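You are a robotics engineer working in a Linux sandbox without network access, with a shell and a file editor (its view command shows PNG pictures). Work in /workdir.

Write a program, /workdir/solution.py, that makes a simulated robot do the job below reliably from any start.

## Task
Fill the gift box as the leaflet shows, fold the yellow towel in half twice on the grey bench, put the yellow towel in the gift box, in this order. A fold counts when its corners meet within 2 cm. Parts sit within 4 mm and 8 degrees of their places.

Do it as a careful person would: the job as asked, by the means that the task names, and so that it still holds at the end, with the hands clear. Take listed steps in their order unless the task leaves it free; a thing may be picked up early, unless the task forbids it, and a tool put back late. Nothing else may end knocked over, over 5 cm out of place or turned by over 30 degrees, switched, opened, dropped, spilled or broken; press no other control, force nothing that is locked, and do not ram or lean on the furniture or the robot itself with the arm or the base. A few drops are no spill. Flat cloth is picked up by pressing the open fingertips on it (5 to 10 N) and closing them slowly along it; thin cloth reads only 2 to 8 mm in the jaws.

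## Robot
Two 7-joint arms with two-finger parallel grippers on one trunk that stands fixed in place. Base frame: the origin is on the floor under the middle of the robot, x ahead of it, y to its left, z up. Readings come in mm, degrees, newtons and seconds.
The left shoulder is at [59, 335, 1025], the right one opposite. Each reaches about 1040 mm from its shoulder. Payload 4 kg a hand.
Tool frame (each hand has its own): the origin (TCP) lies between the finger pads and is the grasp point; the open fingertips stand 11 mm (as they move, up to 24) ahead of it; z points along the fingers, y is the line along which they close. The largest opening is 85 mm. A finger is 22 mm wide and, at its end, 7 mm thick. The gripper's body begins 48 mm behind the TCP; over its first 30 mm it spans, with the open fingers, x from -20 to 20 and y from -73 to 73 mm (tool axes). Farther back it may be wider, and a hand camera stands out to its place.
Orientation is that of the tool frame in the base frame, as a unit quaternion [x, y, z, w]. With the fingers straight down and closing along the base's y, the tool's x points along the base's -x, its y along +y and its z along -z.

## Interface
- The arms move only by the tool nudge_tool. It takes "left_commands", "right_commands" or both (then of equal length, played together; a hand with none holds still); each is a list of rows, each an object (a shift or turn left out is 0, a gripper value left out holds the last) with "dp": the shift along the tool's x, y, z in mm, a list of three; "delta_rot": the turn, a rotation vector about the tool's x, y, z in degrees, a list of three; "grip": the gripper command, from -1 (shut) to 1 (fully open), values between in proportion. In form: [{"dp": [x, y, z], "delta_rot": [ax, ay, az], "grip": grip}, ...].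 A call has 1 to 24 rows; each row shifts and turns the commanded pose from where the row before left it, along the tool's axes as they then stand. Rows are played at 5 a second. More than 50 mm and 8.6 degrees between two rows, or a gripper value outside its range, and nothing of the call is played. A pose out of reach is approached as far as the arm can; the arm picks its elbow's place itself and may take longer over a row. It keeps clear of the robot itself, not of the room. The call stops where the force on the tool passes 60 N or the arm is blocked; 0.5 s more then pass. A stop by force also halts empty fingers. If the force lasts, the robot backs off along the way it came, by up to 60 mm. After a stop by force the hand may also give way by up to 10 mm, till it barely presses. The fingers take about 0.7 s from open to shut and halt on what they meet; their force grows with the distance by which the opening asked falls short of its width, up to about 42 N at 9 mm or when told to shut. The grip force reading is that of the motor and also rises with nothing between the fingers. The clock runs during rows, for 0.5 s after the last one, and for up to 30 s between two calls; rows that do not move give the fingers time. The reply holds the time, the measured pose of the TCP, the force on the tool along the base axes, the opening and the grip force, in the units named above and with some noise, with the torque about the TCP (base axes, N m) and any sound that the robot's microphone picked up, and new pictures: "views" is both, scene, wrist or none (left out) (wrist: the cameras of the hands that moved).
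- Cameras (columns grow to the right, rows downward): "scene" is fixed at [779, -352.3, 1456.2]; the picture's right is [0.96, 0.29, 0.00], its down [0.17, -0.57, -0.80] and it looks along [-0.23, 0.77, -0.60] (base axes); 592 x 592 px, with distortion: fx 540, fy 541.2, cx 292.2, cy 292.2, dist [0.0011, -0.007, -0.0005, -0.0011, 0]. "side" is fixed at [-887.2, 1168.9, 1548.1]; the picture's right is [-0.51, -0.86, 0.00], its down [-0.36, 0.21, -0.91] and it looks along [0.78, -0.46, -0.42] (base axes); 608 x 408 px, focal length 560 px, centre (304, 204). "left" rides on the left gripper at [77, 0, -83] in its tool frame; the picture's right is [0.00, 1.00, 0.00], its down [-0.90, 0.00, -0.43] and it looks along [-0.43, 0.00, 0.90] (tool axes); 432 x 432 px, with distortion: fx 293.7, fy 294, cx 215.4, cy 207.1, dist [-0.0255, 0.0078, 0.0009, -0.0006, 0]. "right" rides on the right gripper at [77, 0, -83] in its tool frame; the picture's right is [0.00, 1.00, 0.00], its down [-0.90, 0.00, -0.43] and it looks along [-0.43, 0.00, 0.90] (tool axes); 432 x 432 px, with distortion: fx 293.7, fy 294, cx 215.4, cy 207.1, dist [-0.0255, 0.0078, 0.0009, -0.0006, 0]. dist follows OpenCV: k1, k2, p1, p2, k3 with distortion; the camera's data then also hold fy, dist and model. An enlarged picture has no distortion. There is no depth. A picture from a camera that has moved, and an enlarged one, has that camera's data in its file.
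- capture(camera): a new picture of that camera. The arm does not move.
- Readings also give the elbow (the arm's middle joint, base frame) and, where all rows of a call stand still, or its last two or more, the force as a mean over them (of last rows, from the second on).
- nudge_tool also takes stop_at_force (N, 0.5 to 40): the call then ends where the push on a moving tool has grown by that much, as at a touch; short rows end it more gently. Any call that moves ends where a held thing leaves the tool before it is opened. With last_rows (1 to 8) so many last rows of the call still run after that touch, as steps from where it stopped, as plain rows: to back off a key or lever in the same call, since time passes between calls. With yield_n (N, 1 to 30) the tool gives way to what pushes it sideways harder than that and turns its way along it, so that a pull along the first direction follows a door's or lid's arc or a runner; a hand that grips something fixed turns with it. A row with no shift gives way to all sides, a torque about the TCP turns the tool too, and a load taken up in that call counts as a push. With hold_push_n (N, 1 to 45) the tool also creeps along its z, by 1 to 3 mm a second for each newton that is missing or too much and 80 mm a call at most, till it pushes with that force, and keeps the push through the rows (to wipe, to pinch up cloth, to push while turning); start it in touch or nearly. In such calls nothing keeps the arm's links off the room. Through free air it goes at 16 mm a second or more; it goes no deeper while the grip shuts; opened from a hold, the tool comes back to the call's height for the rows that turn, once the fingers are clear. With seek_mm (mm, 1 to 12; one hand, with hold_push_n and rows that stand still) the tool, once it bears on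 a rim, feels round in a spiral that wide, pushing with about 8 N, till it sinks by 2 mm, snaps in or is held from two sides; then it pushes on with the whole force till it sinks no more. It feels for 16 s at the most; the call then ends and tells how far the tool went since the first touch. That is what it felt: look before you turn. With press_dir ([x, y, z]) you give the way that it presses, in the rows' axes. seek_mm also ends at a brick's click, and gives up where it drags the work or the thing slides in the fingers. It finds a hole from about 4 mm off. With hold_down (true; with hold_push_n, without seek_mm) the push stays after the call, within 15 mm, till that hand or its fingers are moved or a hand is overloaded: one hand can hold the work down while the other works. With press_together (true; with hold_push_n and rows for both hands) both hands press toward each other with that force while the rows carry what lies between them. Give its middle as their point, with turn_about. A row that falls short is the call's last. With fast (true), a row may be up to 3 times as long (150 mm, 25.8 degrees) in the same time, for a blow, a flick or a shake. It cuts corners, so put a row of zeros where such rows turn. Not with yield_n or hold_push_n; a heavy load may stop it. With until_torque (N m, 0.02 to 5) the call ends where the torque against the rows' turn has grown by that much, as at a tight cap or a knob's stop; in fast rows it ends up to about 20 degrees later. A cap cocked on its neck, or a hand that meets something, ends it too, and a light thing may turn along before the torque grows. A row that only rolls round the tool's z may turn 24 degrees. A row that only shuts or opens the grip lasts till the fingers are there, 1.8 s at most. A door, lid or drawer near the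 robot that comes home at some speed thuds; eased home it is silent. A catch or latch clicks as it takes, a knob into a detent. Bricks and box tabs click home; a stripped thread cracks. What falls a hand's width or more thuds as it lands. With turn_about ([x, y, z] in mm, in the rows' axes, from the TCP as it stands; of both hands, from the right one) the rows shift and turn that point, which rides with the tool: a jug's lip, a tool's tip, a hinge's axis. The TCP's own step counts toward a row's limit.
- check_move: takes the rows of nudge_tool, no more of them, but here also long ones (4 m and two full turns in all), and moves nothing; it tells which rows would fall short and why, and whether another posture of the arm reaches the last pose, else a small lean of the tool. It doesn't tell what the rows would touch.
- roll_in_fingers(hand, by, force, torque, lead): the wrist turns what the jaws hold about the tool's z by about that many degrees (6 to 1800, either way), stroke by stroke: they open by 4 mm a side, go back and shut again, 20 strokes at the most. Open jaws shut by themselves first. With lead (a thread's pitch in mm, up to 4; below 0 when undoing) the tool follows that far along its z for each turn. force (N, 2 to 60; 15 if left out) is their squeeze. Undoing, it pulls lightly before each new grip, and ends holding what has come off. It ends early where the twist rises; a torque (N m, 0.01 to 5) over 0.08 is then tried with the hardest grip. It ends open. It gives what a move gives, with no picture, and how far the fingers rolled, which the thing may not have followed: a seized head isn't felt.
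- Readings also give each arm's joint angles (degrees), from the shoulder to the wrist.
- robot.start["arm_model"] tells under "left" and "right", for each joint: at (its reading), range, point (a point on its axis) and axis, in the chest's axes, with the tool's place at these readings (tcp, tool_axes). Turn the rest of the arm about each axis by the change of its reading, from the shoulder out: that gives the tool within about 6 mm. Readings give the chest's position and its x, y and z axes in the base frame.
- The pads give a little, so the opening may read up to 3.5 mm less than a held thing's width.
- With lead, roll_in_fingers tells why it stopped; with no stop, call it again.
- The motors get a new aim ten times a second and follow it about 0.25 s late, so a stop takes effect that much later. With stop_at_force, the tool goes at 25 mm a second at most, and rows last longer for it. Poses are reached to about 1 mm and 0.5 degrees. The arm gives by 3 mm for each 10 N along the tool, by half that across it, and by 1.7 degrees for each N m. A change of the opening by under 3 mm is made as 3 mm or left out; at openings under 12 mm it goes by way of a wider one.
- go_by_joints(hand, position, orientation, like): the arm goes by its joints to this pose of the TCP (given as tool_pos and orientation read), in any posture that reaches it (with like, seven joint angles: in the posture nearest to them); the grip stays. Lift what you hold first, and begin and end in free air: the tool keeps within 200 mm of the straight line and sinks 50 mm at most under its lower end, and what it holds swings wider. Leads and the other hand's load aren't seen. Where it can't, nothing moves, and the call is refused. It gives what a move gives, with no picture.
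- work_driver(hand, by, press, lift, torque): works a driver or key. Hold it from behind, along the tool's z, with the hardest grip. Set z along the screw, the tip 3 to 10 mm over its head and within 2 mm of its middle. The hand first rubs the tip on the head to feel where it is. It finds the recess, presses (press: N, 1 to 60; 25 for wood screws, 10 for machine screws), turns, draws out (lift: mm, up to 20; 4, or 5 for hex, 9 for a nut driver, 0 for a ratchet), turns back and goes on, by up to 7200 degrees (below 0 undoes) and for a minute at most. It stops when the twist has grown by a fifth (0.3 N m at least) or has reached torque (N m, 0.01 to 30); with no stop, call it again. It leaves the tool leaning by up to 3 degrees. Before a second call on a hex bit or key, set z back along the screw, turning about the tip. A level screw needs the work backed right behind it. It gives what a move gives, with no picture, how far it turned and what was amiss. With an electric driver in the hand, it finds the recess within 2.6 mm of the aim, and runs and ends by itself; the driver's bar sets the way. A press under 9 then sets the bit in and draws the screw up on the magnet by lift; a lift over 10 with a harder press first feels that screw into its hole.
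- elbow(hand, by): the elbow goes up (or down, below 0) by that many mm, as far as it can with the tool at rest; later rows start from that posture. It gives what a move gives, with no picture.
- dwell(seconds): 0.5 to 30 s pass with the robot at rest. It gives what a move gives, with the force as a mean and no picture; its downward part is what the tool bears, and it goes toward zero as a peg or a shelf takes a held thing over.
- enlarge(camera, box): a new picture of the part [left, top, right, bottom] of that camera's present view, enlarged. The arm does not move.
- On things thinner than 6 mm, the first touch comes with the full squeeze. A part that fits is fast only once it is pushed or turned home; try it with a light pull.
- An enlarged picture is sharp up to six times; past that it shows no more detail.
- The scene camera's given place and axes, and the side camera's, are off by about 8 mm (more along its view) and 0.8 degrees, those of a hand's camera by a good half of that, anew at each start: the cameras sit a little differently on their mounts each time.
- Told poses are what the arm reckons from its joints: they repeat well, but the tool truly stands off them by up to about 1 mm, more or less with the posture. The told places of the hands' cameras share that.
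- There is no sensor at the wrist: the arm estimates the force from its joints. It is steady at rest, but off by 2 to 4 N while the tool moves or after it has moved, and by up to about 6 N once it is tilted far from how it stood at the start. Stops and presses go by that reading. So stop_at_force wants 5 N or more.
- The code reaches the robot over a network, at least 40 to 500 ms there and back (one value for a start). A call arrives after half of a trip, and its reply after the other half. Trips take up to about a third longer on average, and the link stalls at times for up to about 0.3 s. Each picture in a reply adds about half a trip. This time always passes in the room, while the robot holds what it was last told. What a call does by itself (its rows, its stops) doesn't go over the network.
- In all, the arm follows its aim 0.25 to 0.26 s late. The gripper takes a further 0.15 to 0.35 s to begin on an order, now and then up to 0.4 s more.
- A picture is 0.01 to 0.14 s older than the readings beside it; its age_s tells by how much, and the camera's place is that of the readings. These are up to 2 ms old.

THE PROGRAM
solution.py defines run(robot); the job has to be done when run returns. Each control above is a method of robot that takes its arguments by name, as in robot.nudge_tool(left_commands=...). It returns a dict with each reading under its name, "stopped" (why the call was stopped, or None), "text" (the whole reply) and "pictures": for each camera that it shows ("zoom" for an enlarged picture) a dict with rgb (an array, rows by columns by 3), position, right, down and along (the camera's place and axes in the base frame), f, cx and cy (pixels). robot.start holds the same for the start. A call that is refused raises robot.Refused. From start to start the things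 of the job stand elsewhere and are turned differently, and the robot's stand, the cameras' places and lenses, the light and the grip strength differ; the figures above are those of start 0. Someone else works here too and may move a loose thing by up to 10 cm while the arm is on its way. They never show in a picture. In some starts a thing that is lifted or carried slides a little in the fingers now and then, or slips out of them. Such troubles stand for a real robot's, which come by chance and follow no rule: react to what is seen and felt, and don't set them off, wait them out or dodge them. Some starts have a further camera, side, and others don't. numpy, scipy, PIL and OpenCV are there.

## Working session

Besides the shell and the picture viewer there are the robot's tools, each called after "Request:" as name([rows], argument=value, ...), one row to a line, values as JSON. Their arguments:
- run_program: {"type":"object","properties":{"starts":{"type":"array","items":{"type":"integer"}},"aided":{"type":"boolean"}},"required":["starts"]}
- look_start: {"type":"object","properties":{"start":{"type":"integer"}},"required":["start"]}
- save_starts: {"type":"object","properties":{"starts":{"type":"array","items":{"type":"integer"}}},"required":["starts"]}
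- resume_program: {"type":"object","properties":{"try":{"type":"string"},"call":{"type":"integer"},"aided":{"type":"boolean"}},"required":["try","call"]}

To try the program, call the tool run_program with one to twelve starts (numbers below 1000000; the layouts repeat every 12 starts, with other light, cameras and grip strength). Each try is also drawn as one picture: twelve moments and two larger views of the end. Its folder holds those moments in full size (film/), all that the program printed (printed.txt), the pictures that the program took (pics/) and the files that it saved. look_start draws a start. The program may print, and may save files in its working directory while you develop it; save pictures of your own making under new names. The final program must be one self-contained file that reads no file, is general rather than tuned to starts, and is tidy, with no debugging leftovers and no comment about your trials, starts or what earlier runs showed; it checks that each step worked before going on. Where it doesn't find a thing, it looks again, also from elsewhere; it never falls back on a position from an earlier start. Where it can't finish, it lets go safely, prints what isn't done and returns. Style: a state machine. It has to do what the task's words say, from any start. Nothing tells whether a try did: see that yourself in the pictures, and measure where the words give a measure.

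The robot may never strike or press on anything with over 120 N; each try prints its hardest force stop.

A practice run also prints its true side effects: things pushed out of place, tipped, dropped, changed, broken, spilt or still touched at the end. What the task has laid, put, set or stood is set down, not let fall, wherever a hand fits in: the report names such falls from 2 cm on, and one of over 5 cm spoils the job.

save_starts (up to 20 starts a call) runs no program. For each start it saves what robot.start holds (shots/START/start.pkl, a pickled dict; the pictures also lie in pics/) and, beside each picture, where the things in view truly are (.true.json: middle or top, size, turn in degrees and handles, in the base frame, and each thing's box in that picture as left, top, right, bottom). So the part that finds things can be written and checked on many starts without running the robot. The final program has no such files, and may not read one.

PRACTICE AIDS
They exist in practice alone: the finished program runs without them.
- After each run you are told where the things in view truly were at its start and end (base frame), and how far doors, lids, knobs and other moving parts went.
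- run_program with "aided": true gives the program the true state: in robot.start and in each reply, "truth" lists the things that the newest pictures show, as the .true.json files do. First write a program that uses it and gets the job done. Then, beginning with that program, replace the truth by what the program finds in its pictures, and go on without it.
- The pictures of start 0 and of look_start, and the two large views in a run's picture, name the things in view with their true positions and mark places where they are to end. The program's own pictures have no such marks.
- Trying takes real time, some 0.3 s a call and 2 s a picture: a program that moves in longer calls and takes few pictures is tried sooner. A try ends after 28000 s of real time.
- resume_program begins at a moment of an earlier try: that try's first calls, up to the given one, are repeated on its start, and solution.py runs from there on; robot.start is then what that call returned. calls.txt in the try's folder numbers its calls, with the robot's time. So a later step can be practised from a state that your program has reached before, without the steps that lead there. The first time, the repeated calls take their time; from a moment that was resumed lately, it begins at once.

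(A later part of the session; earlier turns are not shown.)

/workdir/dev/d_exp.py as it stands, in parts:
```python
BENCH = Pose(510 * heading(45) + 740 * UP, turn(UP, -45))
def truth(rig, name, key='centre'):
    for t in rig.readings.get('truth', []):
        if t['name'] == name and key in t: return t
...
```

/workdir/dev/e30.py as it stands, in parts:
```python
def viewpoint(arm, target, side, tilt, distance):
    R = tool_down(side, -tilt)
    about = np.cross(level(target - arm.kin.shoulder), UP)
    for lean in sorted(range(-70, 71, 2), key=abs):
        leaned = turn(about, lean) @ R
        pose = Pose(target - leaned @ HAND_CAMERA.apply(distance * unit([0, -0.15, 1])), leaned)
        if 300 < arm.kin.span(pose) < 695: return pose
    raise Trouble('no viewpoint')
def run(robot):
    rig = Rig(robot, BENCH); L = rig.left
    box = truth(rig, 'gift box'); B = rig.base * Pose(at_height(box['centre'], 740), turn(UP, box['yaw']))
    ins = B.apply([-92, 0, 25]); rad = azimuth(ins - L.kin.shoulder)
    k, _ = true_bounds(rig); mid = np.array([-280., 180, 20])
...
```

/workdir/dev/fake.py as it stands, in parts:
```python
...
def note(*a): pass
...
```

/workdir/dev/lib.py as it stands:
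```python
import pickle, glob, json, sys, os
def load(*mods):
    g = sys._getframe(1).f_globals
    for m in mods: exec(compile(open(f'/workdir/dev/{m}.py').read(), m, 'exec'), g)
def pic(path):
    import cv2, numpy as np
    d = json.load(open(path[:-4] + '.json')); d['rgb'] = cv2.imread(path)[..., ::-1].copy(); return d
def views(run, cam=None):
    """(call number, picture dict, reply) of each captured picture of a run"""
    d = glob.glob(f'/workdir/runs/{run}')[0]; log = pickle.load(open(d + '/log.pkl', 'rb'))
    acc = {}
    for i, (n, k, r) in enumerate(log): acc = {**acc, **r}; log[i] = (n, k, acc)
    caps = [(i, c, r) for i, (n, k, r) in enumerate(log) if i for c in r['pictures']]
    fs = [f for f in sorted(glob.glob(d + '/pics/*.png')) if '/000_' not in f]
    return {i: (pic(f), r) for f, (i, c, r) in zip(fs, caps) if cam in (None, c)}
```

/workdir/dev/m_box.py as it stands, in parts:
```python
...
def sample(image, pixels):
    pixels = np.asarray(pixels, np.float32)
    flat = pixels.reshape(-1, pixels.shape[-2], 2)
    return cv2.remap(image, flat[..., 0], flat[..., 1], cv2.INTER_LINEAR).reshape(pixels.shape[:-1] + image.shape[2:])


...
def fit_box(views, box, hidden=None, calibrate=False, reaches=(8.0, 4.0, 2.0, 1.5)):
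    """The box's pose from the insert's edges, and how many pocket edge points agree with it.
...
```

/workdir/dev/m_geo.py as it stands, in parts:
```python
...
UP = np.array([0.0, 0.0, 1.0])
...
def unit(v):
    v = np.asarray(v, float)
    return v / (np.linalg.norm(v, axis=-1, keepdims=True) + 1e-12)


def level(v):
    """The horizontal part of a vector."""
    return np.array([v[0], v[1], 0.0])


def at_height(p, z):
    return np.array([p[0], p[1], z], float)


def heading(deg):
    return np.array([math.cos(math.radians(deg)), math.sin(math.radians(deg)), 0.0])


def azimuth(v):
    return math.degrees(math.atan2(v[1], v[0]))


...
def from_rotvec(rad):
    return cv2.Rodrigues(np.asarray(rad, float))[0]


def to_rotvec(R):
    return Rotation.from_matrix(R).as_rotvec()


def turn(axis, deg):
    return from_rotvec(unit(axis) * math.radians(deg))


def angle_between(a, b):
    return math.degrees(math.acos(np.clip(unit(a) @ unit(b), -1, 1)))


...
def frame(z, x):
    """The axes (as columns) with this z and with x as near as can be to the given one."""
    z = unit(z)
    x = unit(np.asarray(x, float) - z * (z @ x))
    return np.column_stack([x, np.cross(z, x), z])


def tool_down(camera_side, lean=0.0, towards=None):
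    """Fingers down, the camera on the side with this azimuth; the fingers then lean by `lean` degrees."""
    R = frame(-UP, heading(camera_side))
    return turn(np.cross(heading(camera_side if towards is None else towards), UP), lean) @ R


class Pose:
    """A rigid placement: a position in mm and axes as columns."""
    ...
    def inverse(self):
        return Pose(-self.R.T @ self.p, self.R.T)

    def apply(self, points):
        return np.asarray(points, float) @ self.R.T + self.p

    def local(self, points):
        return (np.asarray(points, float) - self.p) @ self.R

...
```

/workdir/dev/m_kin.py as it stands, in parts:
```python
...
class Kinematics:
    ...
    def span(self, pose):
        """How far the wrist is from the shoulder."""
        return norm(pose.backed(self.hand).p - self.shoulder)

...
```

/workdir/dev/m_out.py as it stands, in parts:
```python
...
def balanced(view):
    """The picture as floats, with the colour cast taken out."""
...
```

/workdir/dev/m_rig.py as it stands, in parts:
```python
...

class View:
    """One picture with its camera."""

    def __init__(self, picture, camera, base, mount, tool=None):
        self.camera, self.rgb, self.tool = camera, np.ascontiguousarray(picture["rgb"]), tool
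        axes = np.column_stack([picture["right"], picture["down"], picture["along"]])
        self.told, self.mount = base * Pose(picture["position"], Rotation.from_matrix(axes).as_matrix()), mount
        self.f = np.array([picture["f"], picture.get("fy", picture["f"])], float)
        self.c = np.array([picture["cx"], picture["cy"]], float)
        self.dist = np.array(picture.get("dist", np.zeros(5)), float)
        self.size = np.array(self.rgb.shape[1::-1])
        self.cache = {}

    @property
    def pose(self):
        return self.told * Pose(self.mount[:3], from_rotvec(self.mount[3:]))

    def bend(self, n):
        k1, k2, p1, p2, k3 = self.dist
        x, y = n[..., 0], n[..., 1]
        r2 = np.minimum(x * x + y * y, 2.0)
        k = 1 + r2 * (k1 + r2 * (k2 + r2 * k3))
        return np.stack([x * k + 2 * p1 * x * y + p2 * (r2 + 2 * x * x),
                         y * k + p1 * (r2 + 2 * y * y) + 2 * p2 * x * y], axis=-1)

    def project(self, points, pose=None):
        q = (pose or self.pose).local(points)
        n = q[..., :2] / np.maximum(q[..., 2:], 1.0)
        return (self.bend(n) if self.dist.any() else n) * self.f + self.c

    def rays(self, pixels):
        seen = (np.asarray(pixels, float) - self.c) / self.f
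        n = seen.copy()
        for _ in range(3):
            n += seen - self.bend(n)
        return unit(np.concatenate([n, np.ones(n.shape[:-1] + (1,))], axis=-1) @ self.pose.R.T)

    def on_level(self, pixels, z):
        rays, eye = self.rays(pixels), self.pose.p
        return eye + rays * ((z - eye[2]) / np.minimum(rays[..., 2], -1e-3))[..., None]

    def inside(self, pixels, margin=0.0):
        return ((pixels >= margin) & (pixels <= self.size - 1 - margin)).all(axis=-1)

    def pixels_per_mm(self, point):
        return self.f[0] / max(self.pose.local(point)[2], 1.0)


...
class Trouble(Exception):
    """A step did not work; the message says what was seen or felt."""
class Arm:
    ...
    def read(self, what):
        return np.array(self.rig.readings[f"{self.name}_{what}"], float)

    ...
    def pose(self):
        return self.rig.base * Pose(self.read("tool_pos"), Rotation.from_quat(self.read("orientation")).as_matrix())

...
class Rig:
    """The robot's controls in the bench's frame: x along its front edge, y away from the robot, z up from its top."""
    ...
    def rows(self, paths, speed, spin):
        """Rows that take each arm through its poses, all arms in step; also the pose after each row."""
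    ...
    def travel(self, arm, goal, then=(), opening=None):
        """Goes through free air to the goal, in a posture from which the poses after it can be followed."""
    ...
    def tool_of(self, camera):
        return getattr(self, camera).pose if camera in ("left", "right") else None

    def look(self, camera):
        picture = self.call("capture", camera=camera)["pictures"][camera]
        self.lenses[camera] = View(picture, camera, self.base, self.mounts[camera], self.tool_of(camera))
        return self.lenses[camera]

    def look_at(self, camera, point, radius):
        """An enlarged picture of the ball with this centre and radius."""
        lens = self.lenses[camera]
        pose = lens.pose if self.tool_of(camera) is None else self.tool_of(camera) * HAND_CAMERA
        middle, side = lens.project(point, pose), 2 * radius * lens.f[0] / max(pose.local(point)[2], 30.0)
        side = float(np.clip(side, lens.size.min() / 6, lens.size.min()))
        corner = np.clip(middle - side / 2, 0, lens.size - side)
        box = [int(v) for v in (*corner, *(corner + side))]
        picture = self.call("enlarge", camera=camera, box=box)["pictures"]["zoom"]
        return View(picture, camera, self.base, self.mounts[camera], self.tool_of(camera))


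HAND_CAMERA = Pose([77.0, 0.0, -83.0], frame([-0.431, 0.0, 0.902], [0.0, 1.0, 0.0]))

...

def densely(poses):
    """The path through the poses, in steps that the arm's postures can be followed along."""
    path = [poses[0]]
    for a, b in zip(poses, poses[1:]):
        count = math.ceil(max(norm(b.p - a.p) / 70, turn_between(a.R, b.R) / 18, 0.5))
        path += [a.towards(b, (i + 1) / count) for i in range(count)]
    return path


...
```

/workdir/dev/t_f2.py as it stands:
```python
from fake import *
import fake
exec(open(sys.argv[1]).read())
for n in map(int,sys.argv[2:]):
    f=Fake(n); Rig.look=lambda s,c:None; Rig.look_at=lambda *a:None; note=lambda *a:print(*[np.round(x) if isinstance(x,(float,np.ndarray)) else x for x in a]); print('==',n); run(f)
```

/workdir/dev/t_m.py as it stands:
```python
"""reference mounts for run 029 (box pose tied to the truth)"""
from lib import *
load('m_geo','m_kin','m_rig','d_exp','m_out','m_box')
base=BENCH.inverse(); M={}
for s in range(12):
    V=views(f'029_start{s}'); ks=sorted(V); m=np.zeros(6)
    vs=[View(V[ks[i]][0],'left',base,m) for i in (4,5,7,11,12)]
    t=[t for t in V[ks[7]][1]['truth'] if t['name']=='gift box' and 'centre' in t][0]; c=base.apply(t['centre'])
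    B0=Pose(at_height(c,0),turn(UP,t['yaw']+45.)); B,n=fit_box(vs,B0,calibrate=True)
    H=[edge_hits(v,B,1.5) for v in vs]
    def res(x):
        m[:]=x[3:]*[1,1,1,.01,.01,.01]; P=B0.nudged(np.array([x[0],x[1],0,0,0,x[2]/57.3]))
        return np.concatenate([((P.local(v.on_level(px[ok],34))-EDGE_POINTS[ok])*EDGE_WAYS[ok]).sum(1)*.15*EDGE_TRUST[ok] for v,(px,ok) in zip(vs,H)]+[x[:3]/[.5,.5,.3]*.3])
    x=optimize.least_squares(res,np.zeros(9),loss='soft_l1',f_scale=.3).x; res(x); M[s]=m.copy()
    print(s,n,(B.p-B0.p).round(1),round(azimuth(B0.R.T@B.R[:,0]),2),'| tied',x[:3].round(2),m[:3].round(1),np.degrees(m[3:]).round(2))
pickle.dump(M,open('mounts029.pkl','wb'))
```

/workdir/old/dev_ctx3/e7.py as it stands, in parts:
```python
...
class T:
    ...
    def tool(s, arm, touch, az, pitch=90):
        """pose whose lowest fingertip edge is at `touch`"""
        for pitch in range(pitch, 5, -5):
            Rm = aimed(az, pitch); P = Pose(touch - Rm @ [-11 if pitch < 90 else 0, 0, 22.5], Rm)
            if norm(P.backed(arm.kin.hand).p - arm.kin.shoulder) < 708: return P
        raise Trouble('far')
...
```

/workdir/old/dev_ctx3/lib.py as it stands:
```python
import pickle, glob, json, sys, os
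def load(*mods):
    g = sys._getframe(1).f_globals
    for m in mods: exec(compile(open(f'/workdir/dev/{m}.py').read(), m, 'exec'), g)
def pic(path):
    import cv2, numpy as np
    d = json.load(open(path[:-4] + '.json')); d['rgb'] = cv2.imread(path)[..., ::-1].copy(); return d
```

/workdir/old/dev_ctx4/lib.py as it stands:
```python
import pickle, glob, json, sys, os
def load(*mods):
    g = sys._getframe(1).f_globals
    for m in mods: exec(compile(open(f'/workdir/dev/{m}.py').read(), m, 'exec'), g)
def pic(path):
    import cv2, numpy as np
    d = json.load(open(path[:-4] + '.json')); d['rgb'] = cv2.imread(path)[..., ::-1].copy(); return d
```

```bash
cd /workdir/dev; cat > t_c.py <<'E'
from lib import *
load('m_geo','m_kin','m_rig','d_exp','m_out','m_box'); from mont import mont
base=BENCH.inverse(); M=pickle.load(open('mounts029.pkl','rb'))
V=views('029_start0')
for k in sorted(V)[:6]:
    p,r=V[k]; v=View(p,'left',base,np.zeros(6)); T=base*Pose(r['left_tool_pos'],Rotation.from_quat(r['left_orientation']).as_matrix()); C=T.inverse()*v.told
    print(C.p.round(2),np.degrees(to_rotvec(HAND_CAMERA.R.T@C.R)).round(2),p.get('age_s'),p['position'],r['left_orientation'],p['along'])
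ims=[]
for s in range(12):
    V=views(f'029_start{s}'); ks=sorted(V)
    for i in ((s%4),):
        p,r=V[ks[i]]; v=View(p,'left',base,M[s]); ims.append(np.clip(balanced(v)[:300,:,::-1],0,255).astype(np.uint8))
cv2.imwrite('/workdir/v/a.png',np.vstack([np.hstack(ims[i:i+4]) for i in (0,4,8)]))
E
python3 t_c.py
```

```text
[ 77.95  -0.5  -83.18] [ 0.03 -0.04  0.01] 0.019 [429.4, 589.4, 1123.1] [0.952, -0.299, -0.064, -0.022] [-0.4479, 0.3169, -0.8361]
[ 77.49   1.37 -82.98] [ 0.1  -0.03 -0.1 ] 0.045 [400.6, 814.5, 1122.7] [0.904, 0.421, -0.065, 0.028] [-0.3588, -0.4205, -0.8333]
[ 75.48   0.93 -83.13] [0.1  0.06 0.05] 0.027 [181.2, 814.3, 1121.8] [0.42, 0.905, -0.03, 0.065] [0.3586, -0.4223, -0.8325]
[ 75.85  -0.62 -83.65] [ 0.06  0.05 -0.  ] 0.042 [132.4, 628.1, 1123.2] [-0.172, 0.983, 0.013, 0.069] [0.5187, 0.1899, -0.8336]
[ 75.56   0.76 -83.71] [0.13 0.06 0.06] 0.027 [603.2, 258.2, 1085.5] [0.394, 0.919, 0.019, -0.023] [0.2717, -0.2615, -0.9262]
[ 76.69   1.1  -83.79] [ 0.17  0.09 -0.03] 0.028 [697.1, 292.9, 1072.5] [0.829, 0.56, 0.001, -0.001] [-0.1579, -0.3956, -0.9048]
```

View /workdir/v/a.png

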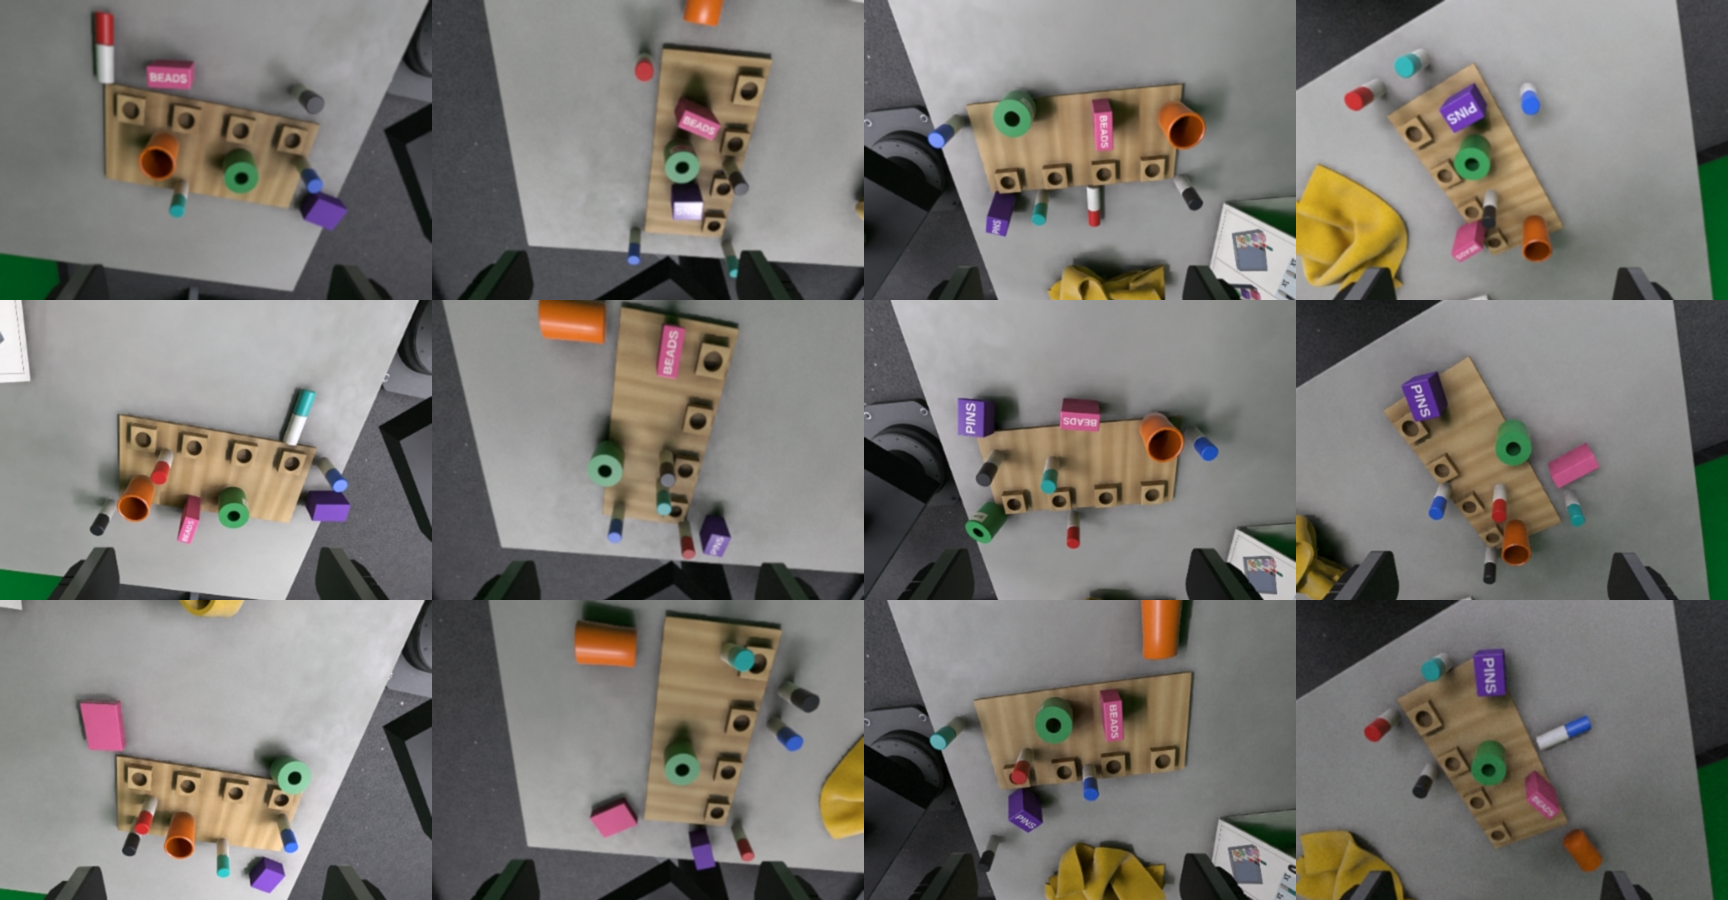

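```bash
cd /workdir/dev; cat > t_m2.py <<'E'
from lib import *
load('m_geo','m_kin','m_rig','d_exp','m_out','m_box')
base=BENCH.inverse(); M={}
for s in range(12):
    V=views(f'029_start{s}'); ks=sorted(V); o=f'{s}'
    for mode in (0,1):
        m=np.zeros(6); vs=[]; D=[]
        for i in (4,5,7,11,12):
            p,r=V[ks[i]]; v=View(p,'left',base,m)
            q=base.apply(r['left_tool_pos'])+v.told.R@HAND_CAMERA.R.T@HAND_CAMERA.p; D.append(q-v.told.p)
            if mode: v.told.p=q
            vs.append(v)
        t=[t for t in V[ks[7]][1]['truth'] if t['name']=='gift box' and 'centre' in t][0]; c=base.apply(t['centre'])
        B0=Pose(at_height(c,0),turn(UP,t['yaw']+45.)); B,n=fit_box(vs,B0,calibrate=True)
        o+=f" | {n} {(B.p-B0.p).round(1)} {azimuth(B0.R.T@B.R[:,0]):.2f}"
    print(o,'D',np.mean(D,0).round(1),np.std(D,0).round(1))
E
python3 t_m2.py; grep -n "left_tool_pos" /workdir/runs/029_start0/calls.txt | head -3; sed -n 1,8p /workdir/runs/029_start0/calls.txt | cut -c1-200; ./cl 029_start0 12 22
```

```text
0 | 1113 [0.7 2.6 0.9] -0.32 | 1112 [-0.6  1.9 -0.1] -0.25 D [-1.3 -0.8 -0.5] [0.1 0.2 0.1]
1 | 1109 [ 0.5 -4.   0.3] -1.26 | 1098 [-0.  -1.2 -0.9] -0.38 D [-0.6  1.2 -0.5] [0.2 0.2 0.3]
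2 | 1108 [-0.2 -1.2  2. ] 0.22 | 1121 [-0.6  0.3  1.9] -0.01 D [-0.3  1.2 -0.2] [0.1 0.3 0.3]
3 | 1132 [ 0.4  1.3 -0.1] -1.34 | 1142 [ 0.7  0.4 -0.8] -0.90 D [ 0.9 -1.2 -0.2] [0.2 0.5 0.3]
4 | 1111 [ 4.2  0.2 -0.6] -2.54 | 1133 [ 3.   1.3 -1.4] -2.23 D [-0.7  1.2 -0.3] [0.2 0.2 0.1]
5 | 1078 [ 0.1  1.2 -3. ] -0.40 | 1122 [-0.7 -0.9 -1.9] -0.19 D [-0.4 -1.5 -0.5] [0.1 0.1 0.4]
6 | 1145 [-1.2 -1.4  0.9] -1.20 | 1134 [ 1.  -2.5 -0.8] -1.70 D [ 1.8 -0.4 -0.4] [0.1 0.2 0.6]
7 | 1148 [-0.8 -0.1  1.2] -0.04 | 1128 [-0.7  1.3 -1.4] -0.17 D [-0.4  1.3 -0.1] [0.3 0.3 0.1]
8 | 1107 [-2.  -1.1 -0.8] -0.50 | 1053 [-1.   0.6  0.4] 0.21 D [ 1.1  0.5 -0.5] [0.3 0.4 0.6]
9 | 1143 [ 1.5 -0.2 -1.3] -0.66 | 987 [ 0.4 -0.3 -1. ] -0.77 D [-0.9 -0.3 -0.3] [0.6 0.3 0.3]
10 | 1145 [-3.7  1.4 -0.2] 0.99 | 1136 [-2.1  1.4 -0.9] 0.78 D [ 1.1 -0.   0.1] [0.1 0.3 0.3]
11 | 1115 [-1.7  0.2  2.5] -0.64 | 1123 [0.  0.7 0.8] -0.51 D [ 1.5  0.2 -0.2] [0.2 0.1 0.2]
1 3.9 s nudge_tool
2 15.3 s go_by_joints
3 16.1 s nudge_tool
4 16.1 s capture
5 18.9 s nudge_tool
6 19.0 s capture
7 21.6 s nudge_tool
8 21.6 s capture
12 0.0 captu   [340, 194]
13 29.9 nudge L[315,119,248] ln0 w85.1 J[10,46,-1,47,1,87,-78]   [340, 194]
14 0.0 captu   [340, 194]
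15 0.0 enlar   [340, 194]
16 32.9 nudge L[255,60,234] ln25 w85.1 J[-3,20,-20,103,14,33,-13]   [340, 194]
17 0.0 captu   [340, 194]
18 0.0 enlar   [340, 194]
19 0.0 enlar   [340, 194]
20 0.0 enlar   [340, 194]
21 36.1 nudge L[332,91,248] ln0 w85.1 J[0,50,-37,47,28,90,65]   [340, 194]
22 0.0 captu   [340, 194]
```

```bash
cd /workdir/dev; python3 - <<'E'
s=open('m_rig.py').read()
s=s.replace("""        self.told, self.mount = base * Pose(picture["position"], Rotation.from_matrix(axes).as_matrix()), mount
""","""        self.told, self.mount = base * Pose(picture["position"], Rotation.from_matrix(axes).as_matrix()), mount
        if tool:
            self.tool = Pose(tool.p, self.told.R @ HAND_CAMERA.R.T)
            self.told = self.tool * HAND_CAMERA
""").replace("HAND_CAMERA = Pose([77.0, 0.0, -83.0], frame([-0.431, 0.0, 0.902], [0.0, 1.0, 0.0]))","HAND_CAMERA = Pose([76.8, 0.0, -83.0], frame([-0.4305, 0.0, 0.9026], [0.0, 1.0, 0.0]))")
open('m_rig.py','w').write(s)
s=open('lib.py').read()
s+='''def wrist(V, k, m, cam='left'):
    g = sys._getframe(1).f_globals; base = g['BENCH'].inverse(); p, r = V[k]
    return g['View'](p, cam, base, m, base * g['Pose'](r[cam + '_tool_pos'], g['Rotation'].from_quat(r[cam + '_orientation']).as_matrix()))
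def things(s):
    T = {}
    for f in sorted(glob.glob(f'/workdir/shots/{s}/pics/*.true.json')):
        for t in json.load(open(f))['things']:
            if 'centre' in t: T[t['name'].split()[0]] = t
    return T
'''
open('lib.py','w').write(s)
s=open('t_m.py').read()
s=s.replace("View(V[ks[i]][0],'left',base,m)","wrist(V,ks[i],m)")
open('t_m.py','w').write(s)
E
python3 t_m.py | cut -d'|' -f2
cat > t_c2.py <<'E'
from lib import *
load('m_geo','m_kin','m_rig','d_exp','m_out','m_box'); from mont import mont
base=BENCH.inverse(); M=pickle.load(open('mounts029.pkl','rb')); S={}; A=[]
for s in range(12):
    V=views(f'029_start{s}'); ks=sorted(V); T=things(s)
    for k in ks[:4]:
        v=wrist(V,k,M[s]); b=balanced(v); hsv=cv2.cvtColor(b/255,cv2.COLOR_RGB2HSV); tot=b.sum(2)
        A.append(np.degrees(to_rotvec(HAND_CAMERA.R.T@Rotation.from_quat(V[k][1]['left_orientation']).as_matrix().T@BENCH.R@v.told.R)))
        ref=np.percentile(hsv[:250,:,2][hsv[:250,:,1]<.1],70)
        for n,t in T.items():
            if t.get('tilt',1)!=0 or n in('gift','leaflet','yellow'): continue
            P=base*Pose(t['centre'],turn(UP,t['yaw'])); sz=np.array(t['size'])/2
            if n=='keepsake': X=np.array([[x,y,-2] for x in np.linspace(-60,0,8) for y in np.linspace(-120,120,20)]); G={'wood':X}
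            else:
                e=P.local(v.pose.p); a=azimuth(e); rr=min(sz[:2])
                top=np.array([heading(q)*rr*w+[0,0,sz[2]] for q in range(0,360,30) for w in ((.65,.75) if n!='orange' else (.93,))])
                side=np.array([heading(a+q)*rr*.95+[0,0,z] for q in range(-45,46,15) for z in np.linspace(6,sz[2]-5,5)])
                G={n+'_top':top,n+'_side':side} if angle_between(e,UP)>20 else {n+'_top':top}
                if sz[2]==35 and angle_between(e,UP)>30: G['white']=side*[1,1,-1]
            for g,X in G.items():
                px=v.project(P.apply(X)); 
                if v.inside(px,2).all() and px[:,1].max()<250: q=sample(hsv,px[None])[0]/[1,1,ref]; q[:,0]=(q[:,0]+ (60 if n in('red','orange') else 0))%360; S.setdefault(g,[]).append(np.median(q,0))
print(np.mean(A,0))
for g in sorted(S):
    q=np.array(S[g]); print(f'{g:12s}',len(q),*[np.percentile(q[:,i],[0,5,50,95,100]).round(2 if i else 0).tolist() for i in range(3)])
E
python3 t_c2.py
```

```text
 tied [-0.45  1.77 -0.38] [-0.6  1.3  2.7] [ 0.26 -0.02  0.37]
 tied [-0.1  -0.41  0.19] [ 5.3  3.8 -5.6] [-0.41  0.09 -0.11]
 tied [-0.22  0.43  0.1 ] [-0.4 -2.3 -6.9] [-0.18 -0.07  0.38]
 tied [-0.21  0.72 -0.33] [ 1.8 -0.8  2. ] [-0.01  0.31  0.01]
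 tied [-0.3   0.24 -0.2 ] [ 0.1  5.2 -9.9] [ 0.2  -0.13  0.4 ]
 tied [-1.23 -1.1  -0.27] [0.2 0.8 0.9] [-0.13 -0.24 -0.51]
 tied [ 0.05 -0.01 -0.04] [0.6 4.5 0.3] [-0.56 -0.04 -0.02]
 tied [-0.47  1.01 -0.42] [ 3.1  3.3 -1.8] [-0.22  0.32  0.03]
 tied [-1.02  0.13 -0.06] [0.9 1.8 1.3] [ 0.28 -0.02  0.08]
 tied [-0.   -0.94 -0.49] [-0.1 -0.   1. ] [-0.29  0.11 -0.23]
 tied [-0.76  1.33 -0.16] [ 1.   3.1 -6.1] [0.01 0.01 0.51]
 tied [ 0.14  0.84 -0.49] [ 6.9 -4.7 -4.7] [-0.29 -0.45  0.23]
[ 0.03443769 -0.04959581  0.04233597]
black_side   32 [31.0, 32.0, 41.0, 245.0, 275.0] [0.03, 0.04, 0.18, 0.44, 0.5] [0.2, 0.21, 0.27, 0.35, 0.37]
black_top    36 [96.0, 149.0, 220.0, 247.0, 255.0] [0.04, 0.04, 0.08, 0.12, 0.16] [0.2, 0.24, 0.31, 0.78, 0.86]
blue_side    27 [218.0, 219.0, 222.0, 225.0, 226.0] [0.29, 0.29, 0.46, 0.69, 0.7] [0.41, 0.43, 0.53, 0.92, 1.04]
blue_top     35 [221.0, 221.0, 223.0, 226.0, 227.0] [0.38, 0.45, 0.72, 0.8, 0.8] [1.11, 1.14, 1.31, 1.4, 1.46]
green_side   32 [37.0, 51.0, 98.0, 130.0, 136.0] [0.2, 0.25, 0.45, 0.55, 0.57] [0.31, 0.37, 0.54, 0.92, 0.94]
green_top    40 [137.0, 138.0, 139.0, 142.0, 143.0] [0.24, 0.25, 0.55, 0.62, 0.62] [0.88, 0.89, 0.95, 1.14, 1.19]
orange_side  21 [82.0, 83.0, 84.0, 84.0, 85.0] [0.74, 0.75, 0.83, 0.86, 0.89] [0.6, 0.84, 1.02, 1.19, 1.31]
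orange_top   25 [82.0, 82.0, 84.0, 85.0, 85.0] [0.65, 0.67, 0.78, 0.82, 0.82] [0.88, 0.89, 1.01, 1.12, 1.13]
pink_side    26 [332.0, 333.0, 337.0, 354.0, 357.0] [0.29, 0.45, 0.56, 0.62, 0.63] [0.53, 0.61, 1.04, 1.33, 1.45]
pink_top     34 [328.0, 330.0, 333.0, 335.0, 337.0] [0.23, 0.3, 0.46, 0.49, 0.49] [1.17, 1.19, 1.31, 1.4, 1.53]
purple_side  16 [263.0, 263.0, 267.0, 273.0, 273.0] [0.37, 0.41, 0.56, 0.62, 0.62] [0.21, 0.27, 0.47, 0.96, 0.97]
purple_top   18 [258.0, 260.0, 264.0, 266.0, 266.0] [0.09, 0.24, 0.56, 0.66, 0.67] [0.99, 1.0, 1.09, 1.36, 1.62]
red_side     28 [61.0, 62.0, 66.0, 73.0, 74.0] [0.49, 0.57, 0.7, 0.77, 0.77] [0.5, 0.52, 0.63, 1.01, 1.02]
red_top      33 [54.0, 55.0, 61.0, 64.0, 86.0] [0.37, 0.4, 0.73, 0.78, 0.79] [0.75, 0.94, 1.1, 1.33, 1.43]
teal_side    31 [130.0, 133.0, 162.0, 180.0, 181.0] [0.36, 0.37, 0.48, 0.61, 0.68] [0.42, 0.43, 0.54, 0.95, 1.0]
teal_top     37 [179.0, 179.0, 181.0, 184.0, 185.0] [0.32, 0.35, 0.67, 0.76, 0.77] [0.84, 0.93, 1.03, 1.22, 1.35]
white        85 [6.0, 25.0, 50.0, 116.0, 222.0] [0.02, 0.04, 0.18, 0.41, 0.98] [0.4, 0.44, 0.55, 0.9, 1.15]
wood         44 [33.0, 34.0, 36.0, 37.0, 38.0] [0.33, 0.35, 0.4, 0.41, 0.43] [0.87, 0.92, 0.99, 1.08, 1.1]
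```

```bash
cd /workdir/dev; cat > t_c3.py <<'E'
from lib import *
load('m_geo','m_kin','m_rig','d_exp','m_out','m_box'); from mont import mont
base=BENCH.inverse(); M=pickle.load(open('mounts029.pkl','rb')); rows=[]
for n in ('green','teal','black','blue'):
  row=[]
  for s in (0,6,8):
    V=views(f'029_start{s}'); ks=sorted(V); T=things(s)
    for k in ks[:4]:
        v=wrist(V,k,M[s]); b=balanced(v); c=base.apply(T[n]['centre']); px=v.project(c); k_=128/(100*v.pixels_per_mm(c))
        row.append(np.clip(cv2.warpAffine(b,np.array([[k_,0,64-k_*px[0]],[0,k_,64-k_*px[1]]]),(128,128),flags=cv2.INTER_CUBIC),0,255).astype(np.uint8)[...,::-1])
  rows.append(np.hstack(row))
cv2.imwrite('/workdir/v/a.png',np.vstack(rows))
E
python3 t_c3.py
```

```text
(no output)
```

View /workdir/v/a.png

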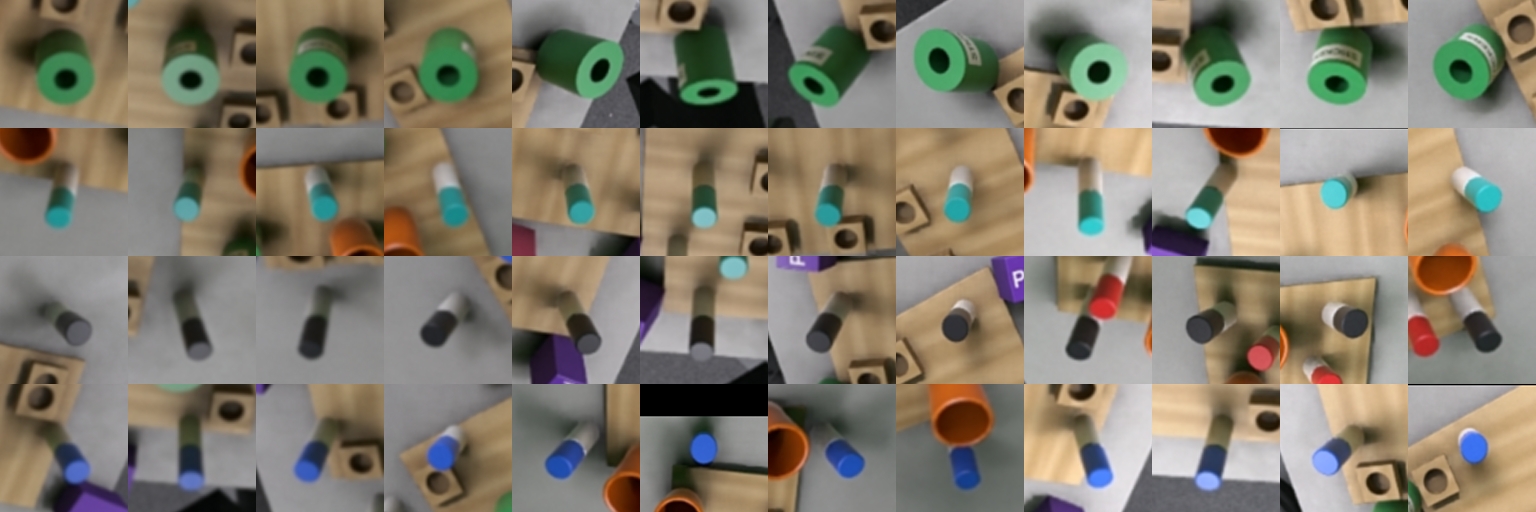

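```bash
cd /workdir/dev; python3 - <<'E'
s=open('m_rig.py').read()
a=s.index('class View:'); b=s.index('    def on_level')
s=s[:a]+'''class View:
    """One picture, freed of its distortion, with its camera; an enlarged one knows the whole picture it is part of."""

    def __init__(self, picture, camera, base, mount, tool=None, whole=None):
        self.camera, self.mount, self.whole, self.cache = camera, mount, whole, {}
        axes = np.column_stack([picture["right"], picture["down"], picture["along"]])
        self.told = base * Pose(picture["position"], Rotation.from_matrix(axes).as_matrix())
        self.tool = Pose(tool.p, self.told.R @ HAND_CAMERA.R.T) if tool else None
        if tool:
            self.told = self.tool * HAND_CAMERA
        self.f = np.array([picture["f"], picture.get("fy", picture["f"])], float)
        self.c = np.array([picture["cx"], picture["cy"]], float)
        self.rgb = np.ascontiguousarray(picture["rgb"])
        self.size = np.array(self.rgb.shape[1::-1])
        if np.any(picture.get("dist", 0)):
            K = np.array([[self.f[0], 0, self.c[0]], [0, self.f[1], self.c[1]], [0, 0, 1]])
            maps = cv2.initUndistortRectifyMap(K, np.array(picture["dist"], float), None, K, self.rgb.shape[1::-1], cv2.CV_32FC1)
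            self.rgb = cv2.remap(self.rgb, *maps, cv2.INTER_CUBIC, borderMode=cv2.BORDER_REPLICATE)

    @property
    def pose(self):
        return self.told * Pose(self.mount[:3], from_rotvec(self.mount[3:]))

    def project(self, points, pose=None):
        q = (pose or self.pose).local(points)
        return q[..., :2] / np.maximum(q[..., 2:], 1.0) * self.f + self.c

    def rays(self, pixels):
        n = (np.asarray(pixels, float) - self.c) / self.f
        return unit(np.concatenate([n, np.ones(n.shape[:-1] + (1,))], axis=-1) @ self.pose.R.T)

'''+s[b:]
s=s.replace("return View(picture, camera, self.base, self.mounts[camera], self.tool_of(camera))\n","return View(picture, camera, self.base, self.mounts[camera], self.tool_of(camera), lens)\n")
s=s.replace('''def densely(poses):''','''def viewpoint(arm, target, side, tilt, distance):
    """The pose from which the hand's camera, on that side and tilted outward, has the target above the fingers."""
    about = np.cross(level(target - arm.kin.shoulder), UP)
    for lean in sorted(range(-70, 71, 2), key=abs):
        R = turn(about, lean) @ tool_down(side, -tilt)
        pose = Pose(target - R @ HAND_CAMERA.apply(distance * unit([0, -0.15, 1])), R)
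        if 300 < arm.kin.span(pose) < 695:
            return pose
    raise Trouble(f"the {arm.name} arm cannot get a view of the place")


def densely(poses):''')
open('m_rig.py','w').write(s)
E
cat > e31.py <<'E'
def run(robot):
    rig = Rig(robot, BENCH); L = rig.left
    box = truth(rig, 'gift box'); B = rig.base * Pose(at_height(box['centre'], 740), turn(UP, box['yaw']))
    ins = B.apply([-92, 0, 34]); rad = azimuth(ins - L.kin.shoulder); T = {}
    def see(target, side, tilt, d):
        try:
            p = viewpoint(L, np.array(target, float), side, tilt, d); rig.travel(L, p); note('VIEW', side, p.p, L.joints); v = rig.look('left')
            for t in rig.readings.get('truth', []):
                if t['name'].split()[0] in 'orange green pink purple red blue teal black'.split(): T[t['name']] = rig.base.apply(t['centre'])
        except (Trouble, robot.Refused) as e: note('TROUBLE', side, e)
    rig.travel(rig.right, Pose([260.0, -230.0, 280.0], tool_down(100, 10)))
    see([-260, 230, 0], 90, -17, 520); see([300, 230, 0], 90, -17, 520)
    see(ins, rad + 90, -35, 380); see(ins, rad + 90, 20, 380); see(ins, rad, -45, 380); see(ins, rad - 90, 20, 380); see(ins, rad - 90, -35, 380)
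    P = np.array(list(T.values()) or [[-280, 180, 30]]); mid = at_height((P.min(0) + P.max(0)) / 2, 30)
    for side, tilt in ((-15, 18), (195, 18), (250, 20)):
        see(mid, side, tilt, 400)
        for n in sorted(T): note('ZOOM', n); rig.look_at('left', T[n], 60)
E
python3 t_f2.py e31.py 0 5 | grep -v ZOOM; ./mk e31.py
```

```text
== 0
VIEW 90 [-260.  181.  418.] [-57.   2.   0.  86.  -4.  75.  12.]
VIEW 90 [279. 161. 415.] [ 12.  34.  -0.  43.  15.  90. -56.]
  tight  gap 78 slack 18 {'left': ([372,-22,282],[41,51,0,42,33,99,-119]),'right': ([260,-230,280],[46,17,0,92,-2,61,10])}
VIEW 123.0 [372. -22. 282.] [  41.   51.   -0.   42.   33.   99. -119.]
  tight  gap 78 slack 18 {'left': ([236,201,285],[-11,47,0,43,-20,94,-68]),'right': ([260,-230,280],[46,17,0,92,-2,61,10])}
VIEW 123.0 [236. 201. 285.] [-11.  47.  -0.  43. -20.  94. -68.]
VIEW 33.0 [182.  12. 262.] [ 12.   1.  -0. 132.   0.   3.  -0.]
VIEW -57.0 [377. -13. 285.] [34. 47.  0. 43. 20. 94. 68.]
VIEW -57.0 [226. 200. 282.] [-17.  51.  -0.  42. -33.  99. 119.]
VIEW -15 [-120.  136.  303.] [-20.  12.   0.  97.  18.  75.  74.]
  swing  left [-372.  136.  303.] [-83.  19.  -0.  87. -17.  82. -63.]
VIEW 195 [-372.  136.  303.] [-83.  19.   0.  87. -17.  82. -63.]
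VIEW 250 [-294.   39.  298.] [ -84.  -10.   -0.  120.  -20.   60. -113.]
== 5
VIEW 90 [-260.  181.  418.] [-57.   2.   0.  86.  -4.  75.  12.]
VIEW 90 [279. 161. 415.] [ 12.  34.  -0.  43.  15.  90. -56.]
  tight  gap 87 slack 27 {'left': ([454,51,258],[38,55,0,42,43,82,-132]),'right': ([260,-230,280],[46,17,0,92,-2,61,10])}
VIEW 125.0 [454.  51. 258.] [  38.   55.   -0.   42.   43.   82. -132.]
  tight  gap 87 slack 35 {'left': ([317,274,268],[-11,51,0,41,-27,76,-61]),'right': ([260,-230,280],[46,17,0,92,-2,61,10])}
VIEW 125.0 [317. 274. 268.] [-11.  51.  -0.  41. -27.  76. -61.]
VIEW 35.0 [325. 123. 256.] [ 10.  23.  -0. 106.   0.   6.  -0.]
VIEW -55.0 [463.  63. 268.] [32. 51.  0. 41. 27. 76. 61.]
VIEW -55.0 [302. 269. 258.] [-18.  55.  -0.  42. -43.  82. 132.]
VIEW -15 [-145.  170.  303.] [-25.  14.  -0.  93.  19.  75.  80.]
  swing  left [-398.  170.  303.] [-83.  25.   0.  78. -17.  85. -64.]
VIEW 195 [-398.  170.  303.] [-83.  25.  -0.  78. -17.  85. -64.]
VIEW 250 [-319.   73.  298.] [ -83.   -4.   -0.  115.  -20.   59. -113.]
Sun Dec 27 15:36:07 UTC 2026
```

```bash
cd /workdir/dev; sed -i 's/Pose(\[260.0, -230.0, 280.0\], tool_down(100, 10))/Pose([400.0, -350.0, 260.0], tool_down(75))/; s/see(ins, rad, -45, 380)/see(ins, rad, -25, 380)/' e31.py; python3 t_f2.py e31.py 0 5 | grep -v "ZOOM\|VIEW"; ./mk e31.py
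```

```text
== 0
  swing  left [-372.  136.  303.] [-83.  19.  -0.  87. -17.  82. -63.]
== 5
  swing  left [-398.  170.  303.] [-83.  25.   0.  78. -17.  85. -64.]
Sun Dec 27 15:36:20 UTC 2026
```

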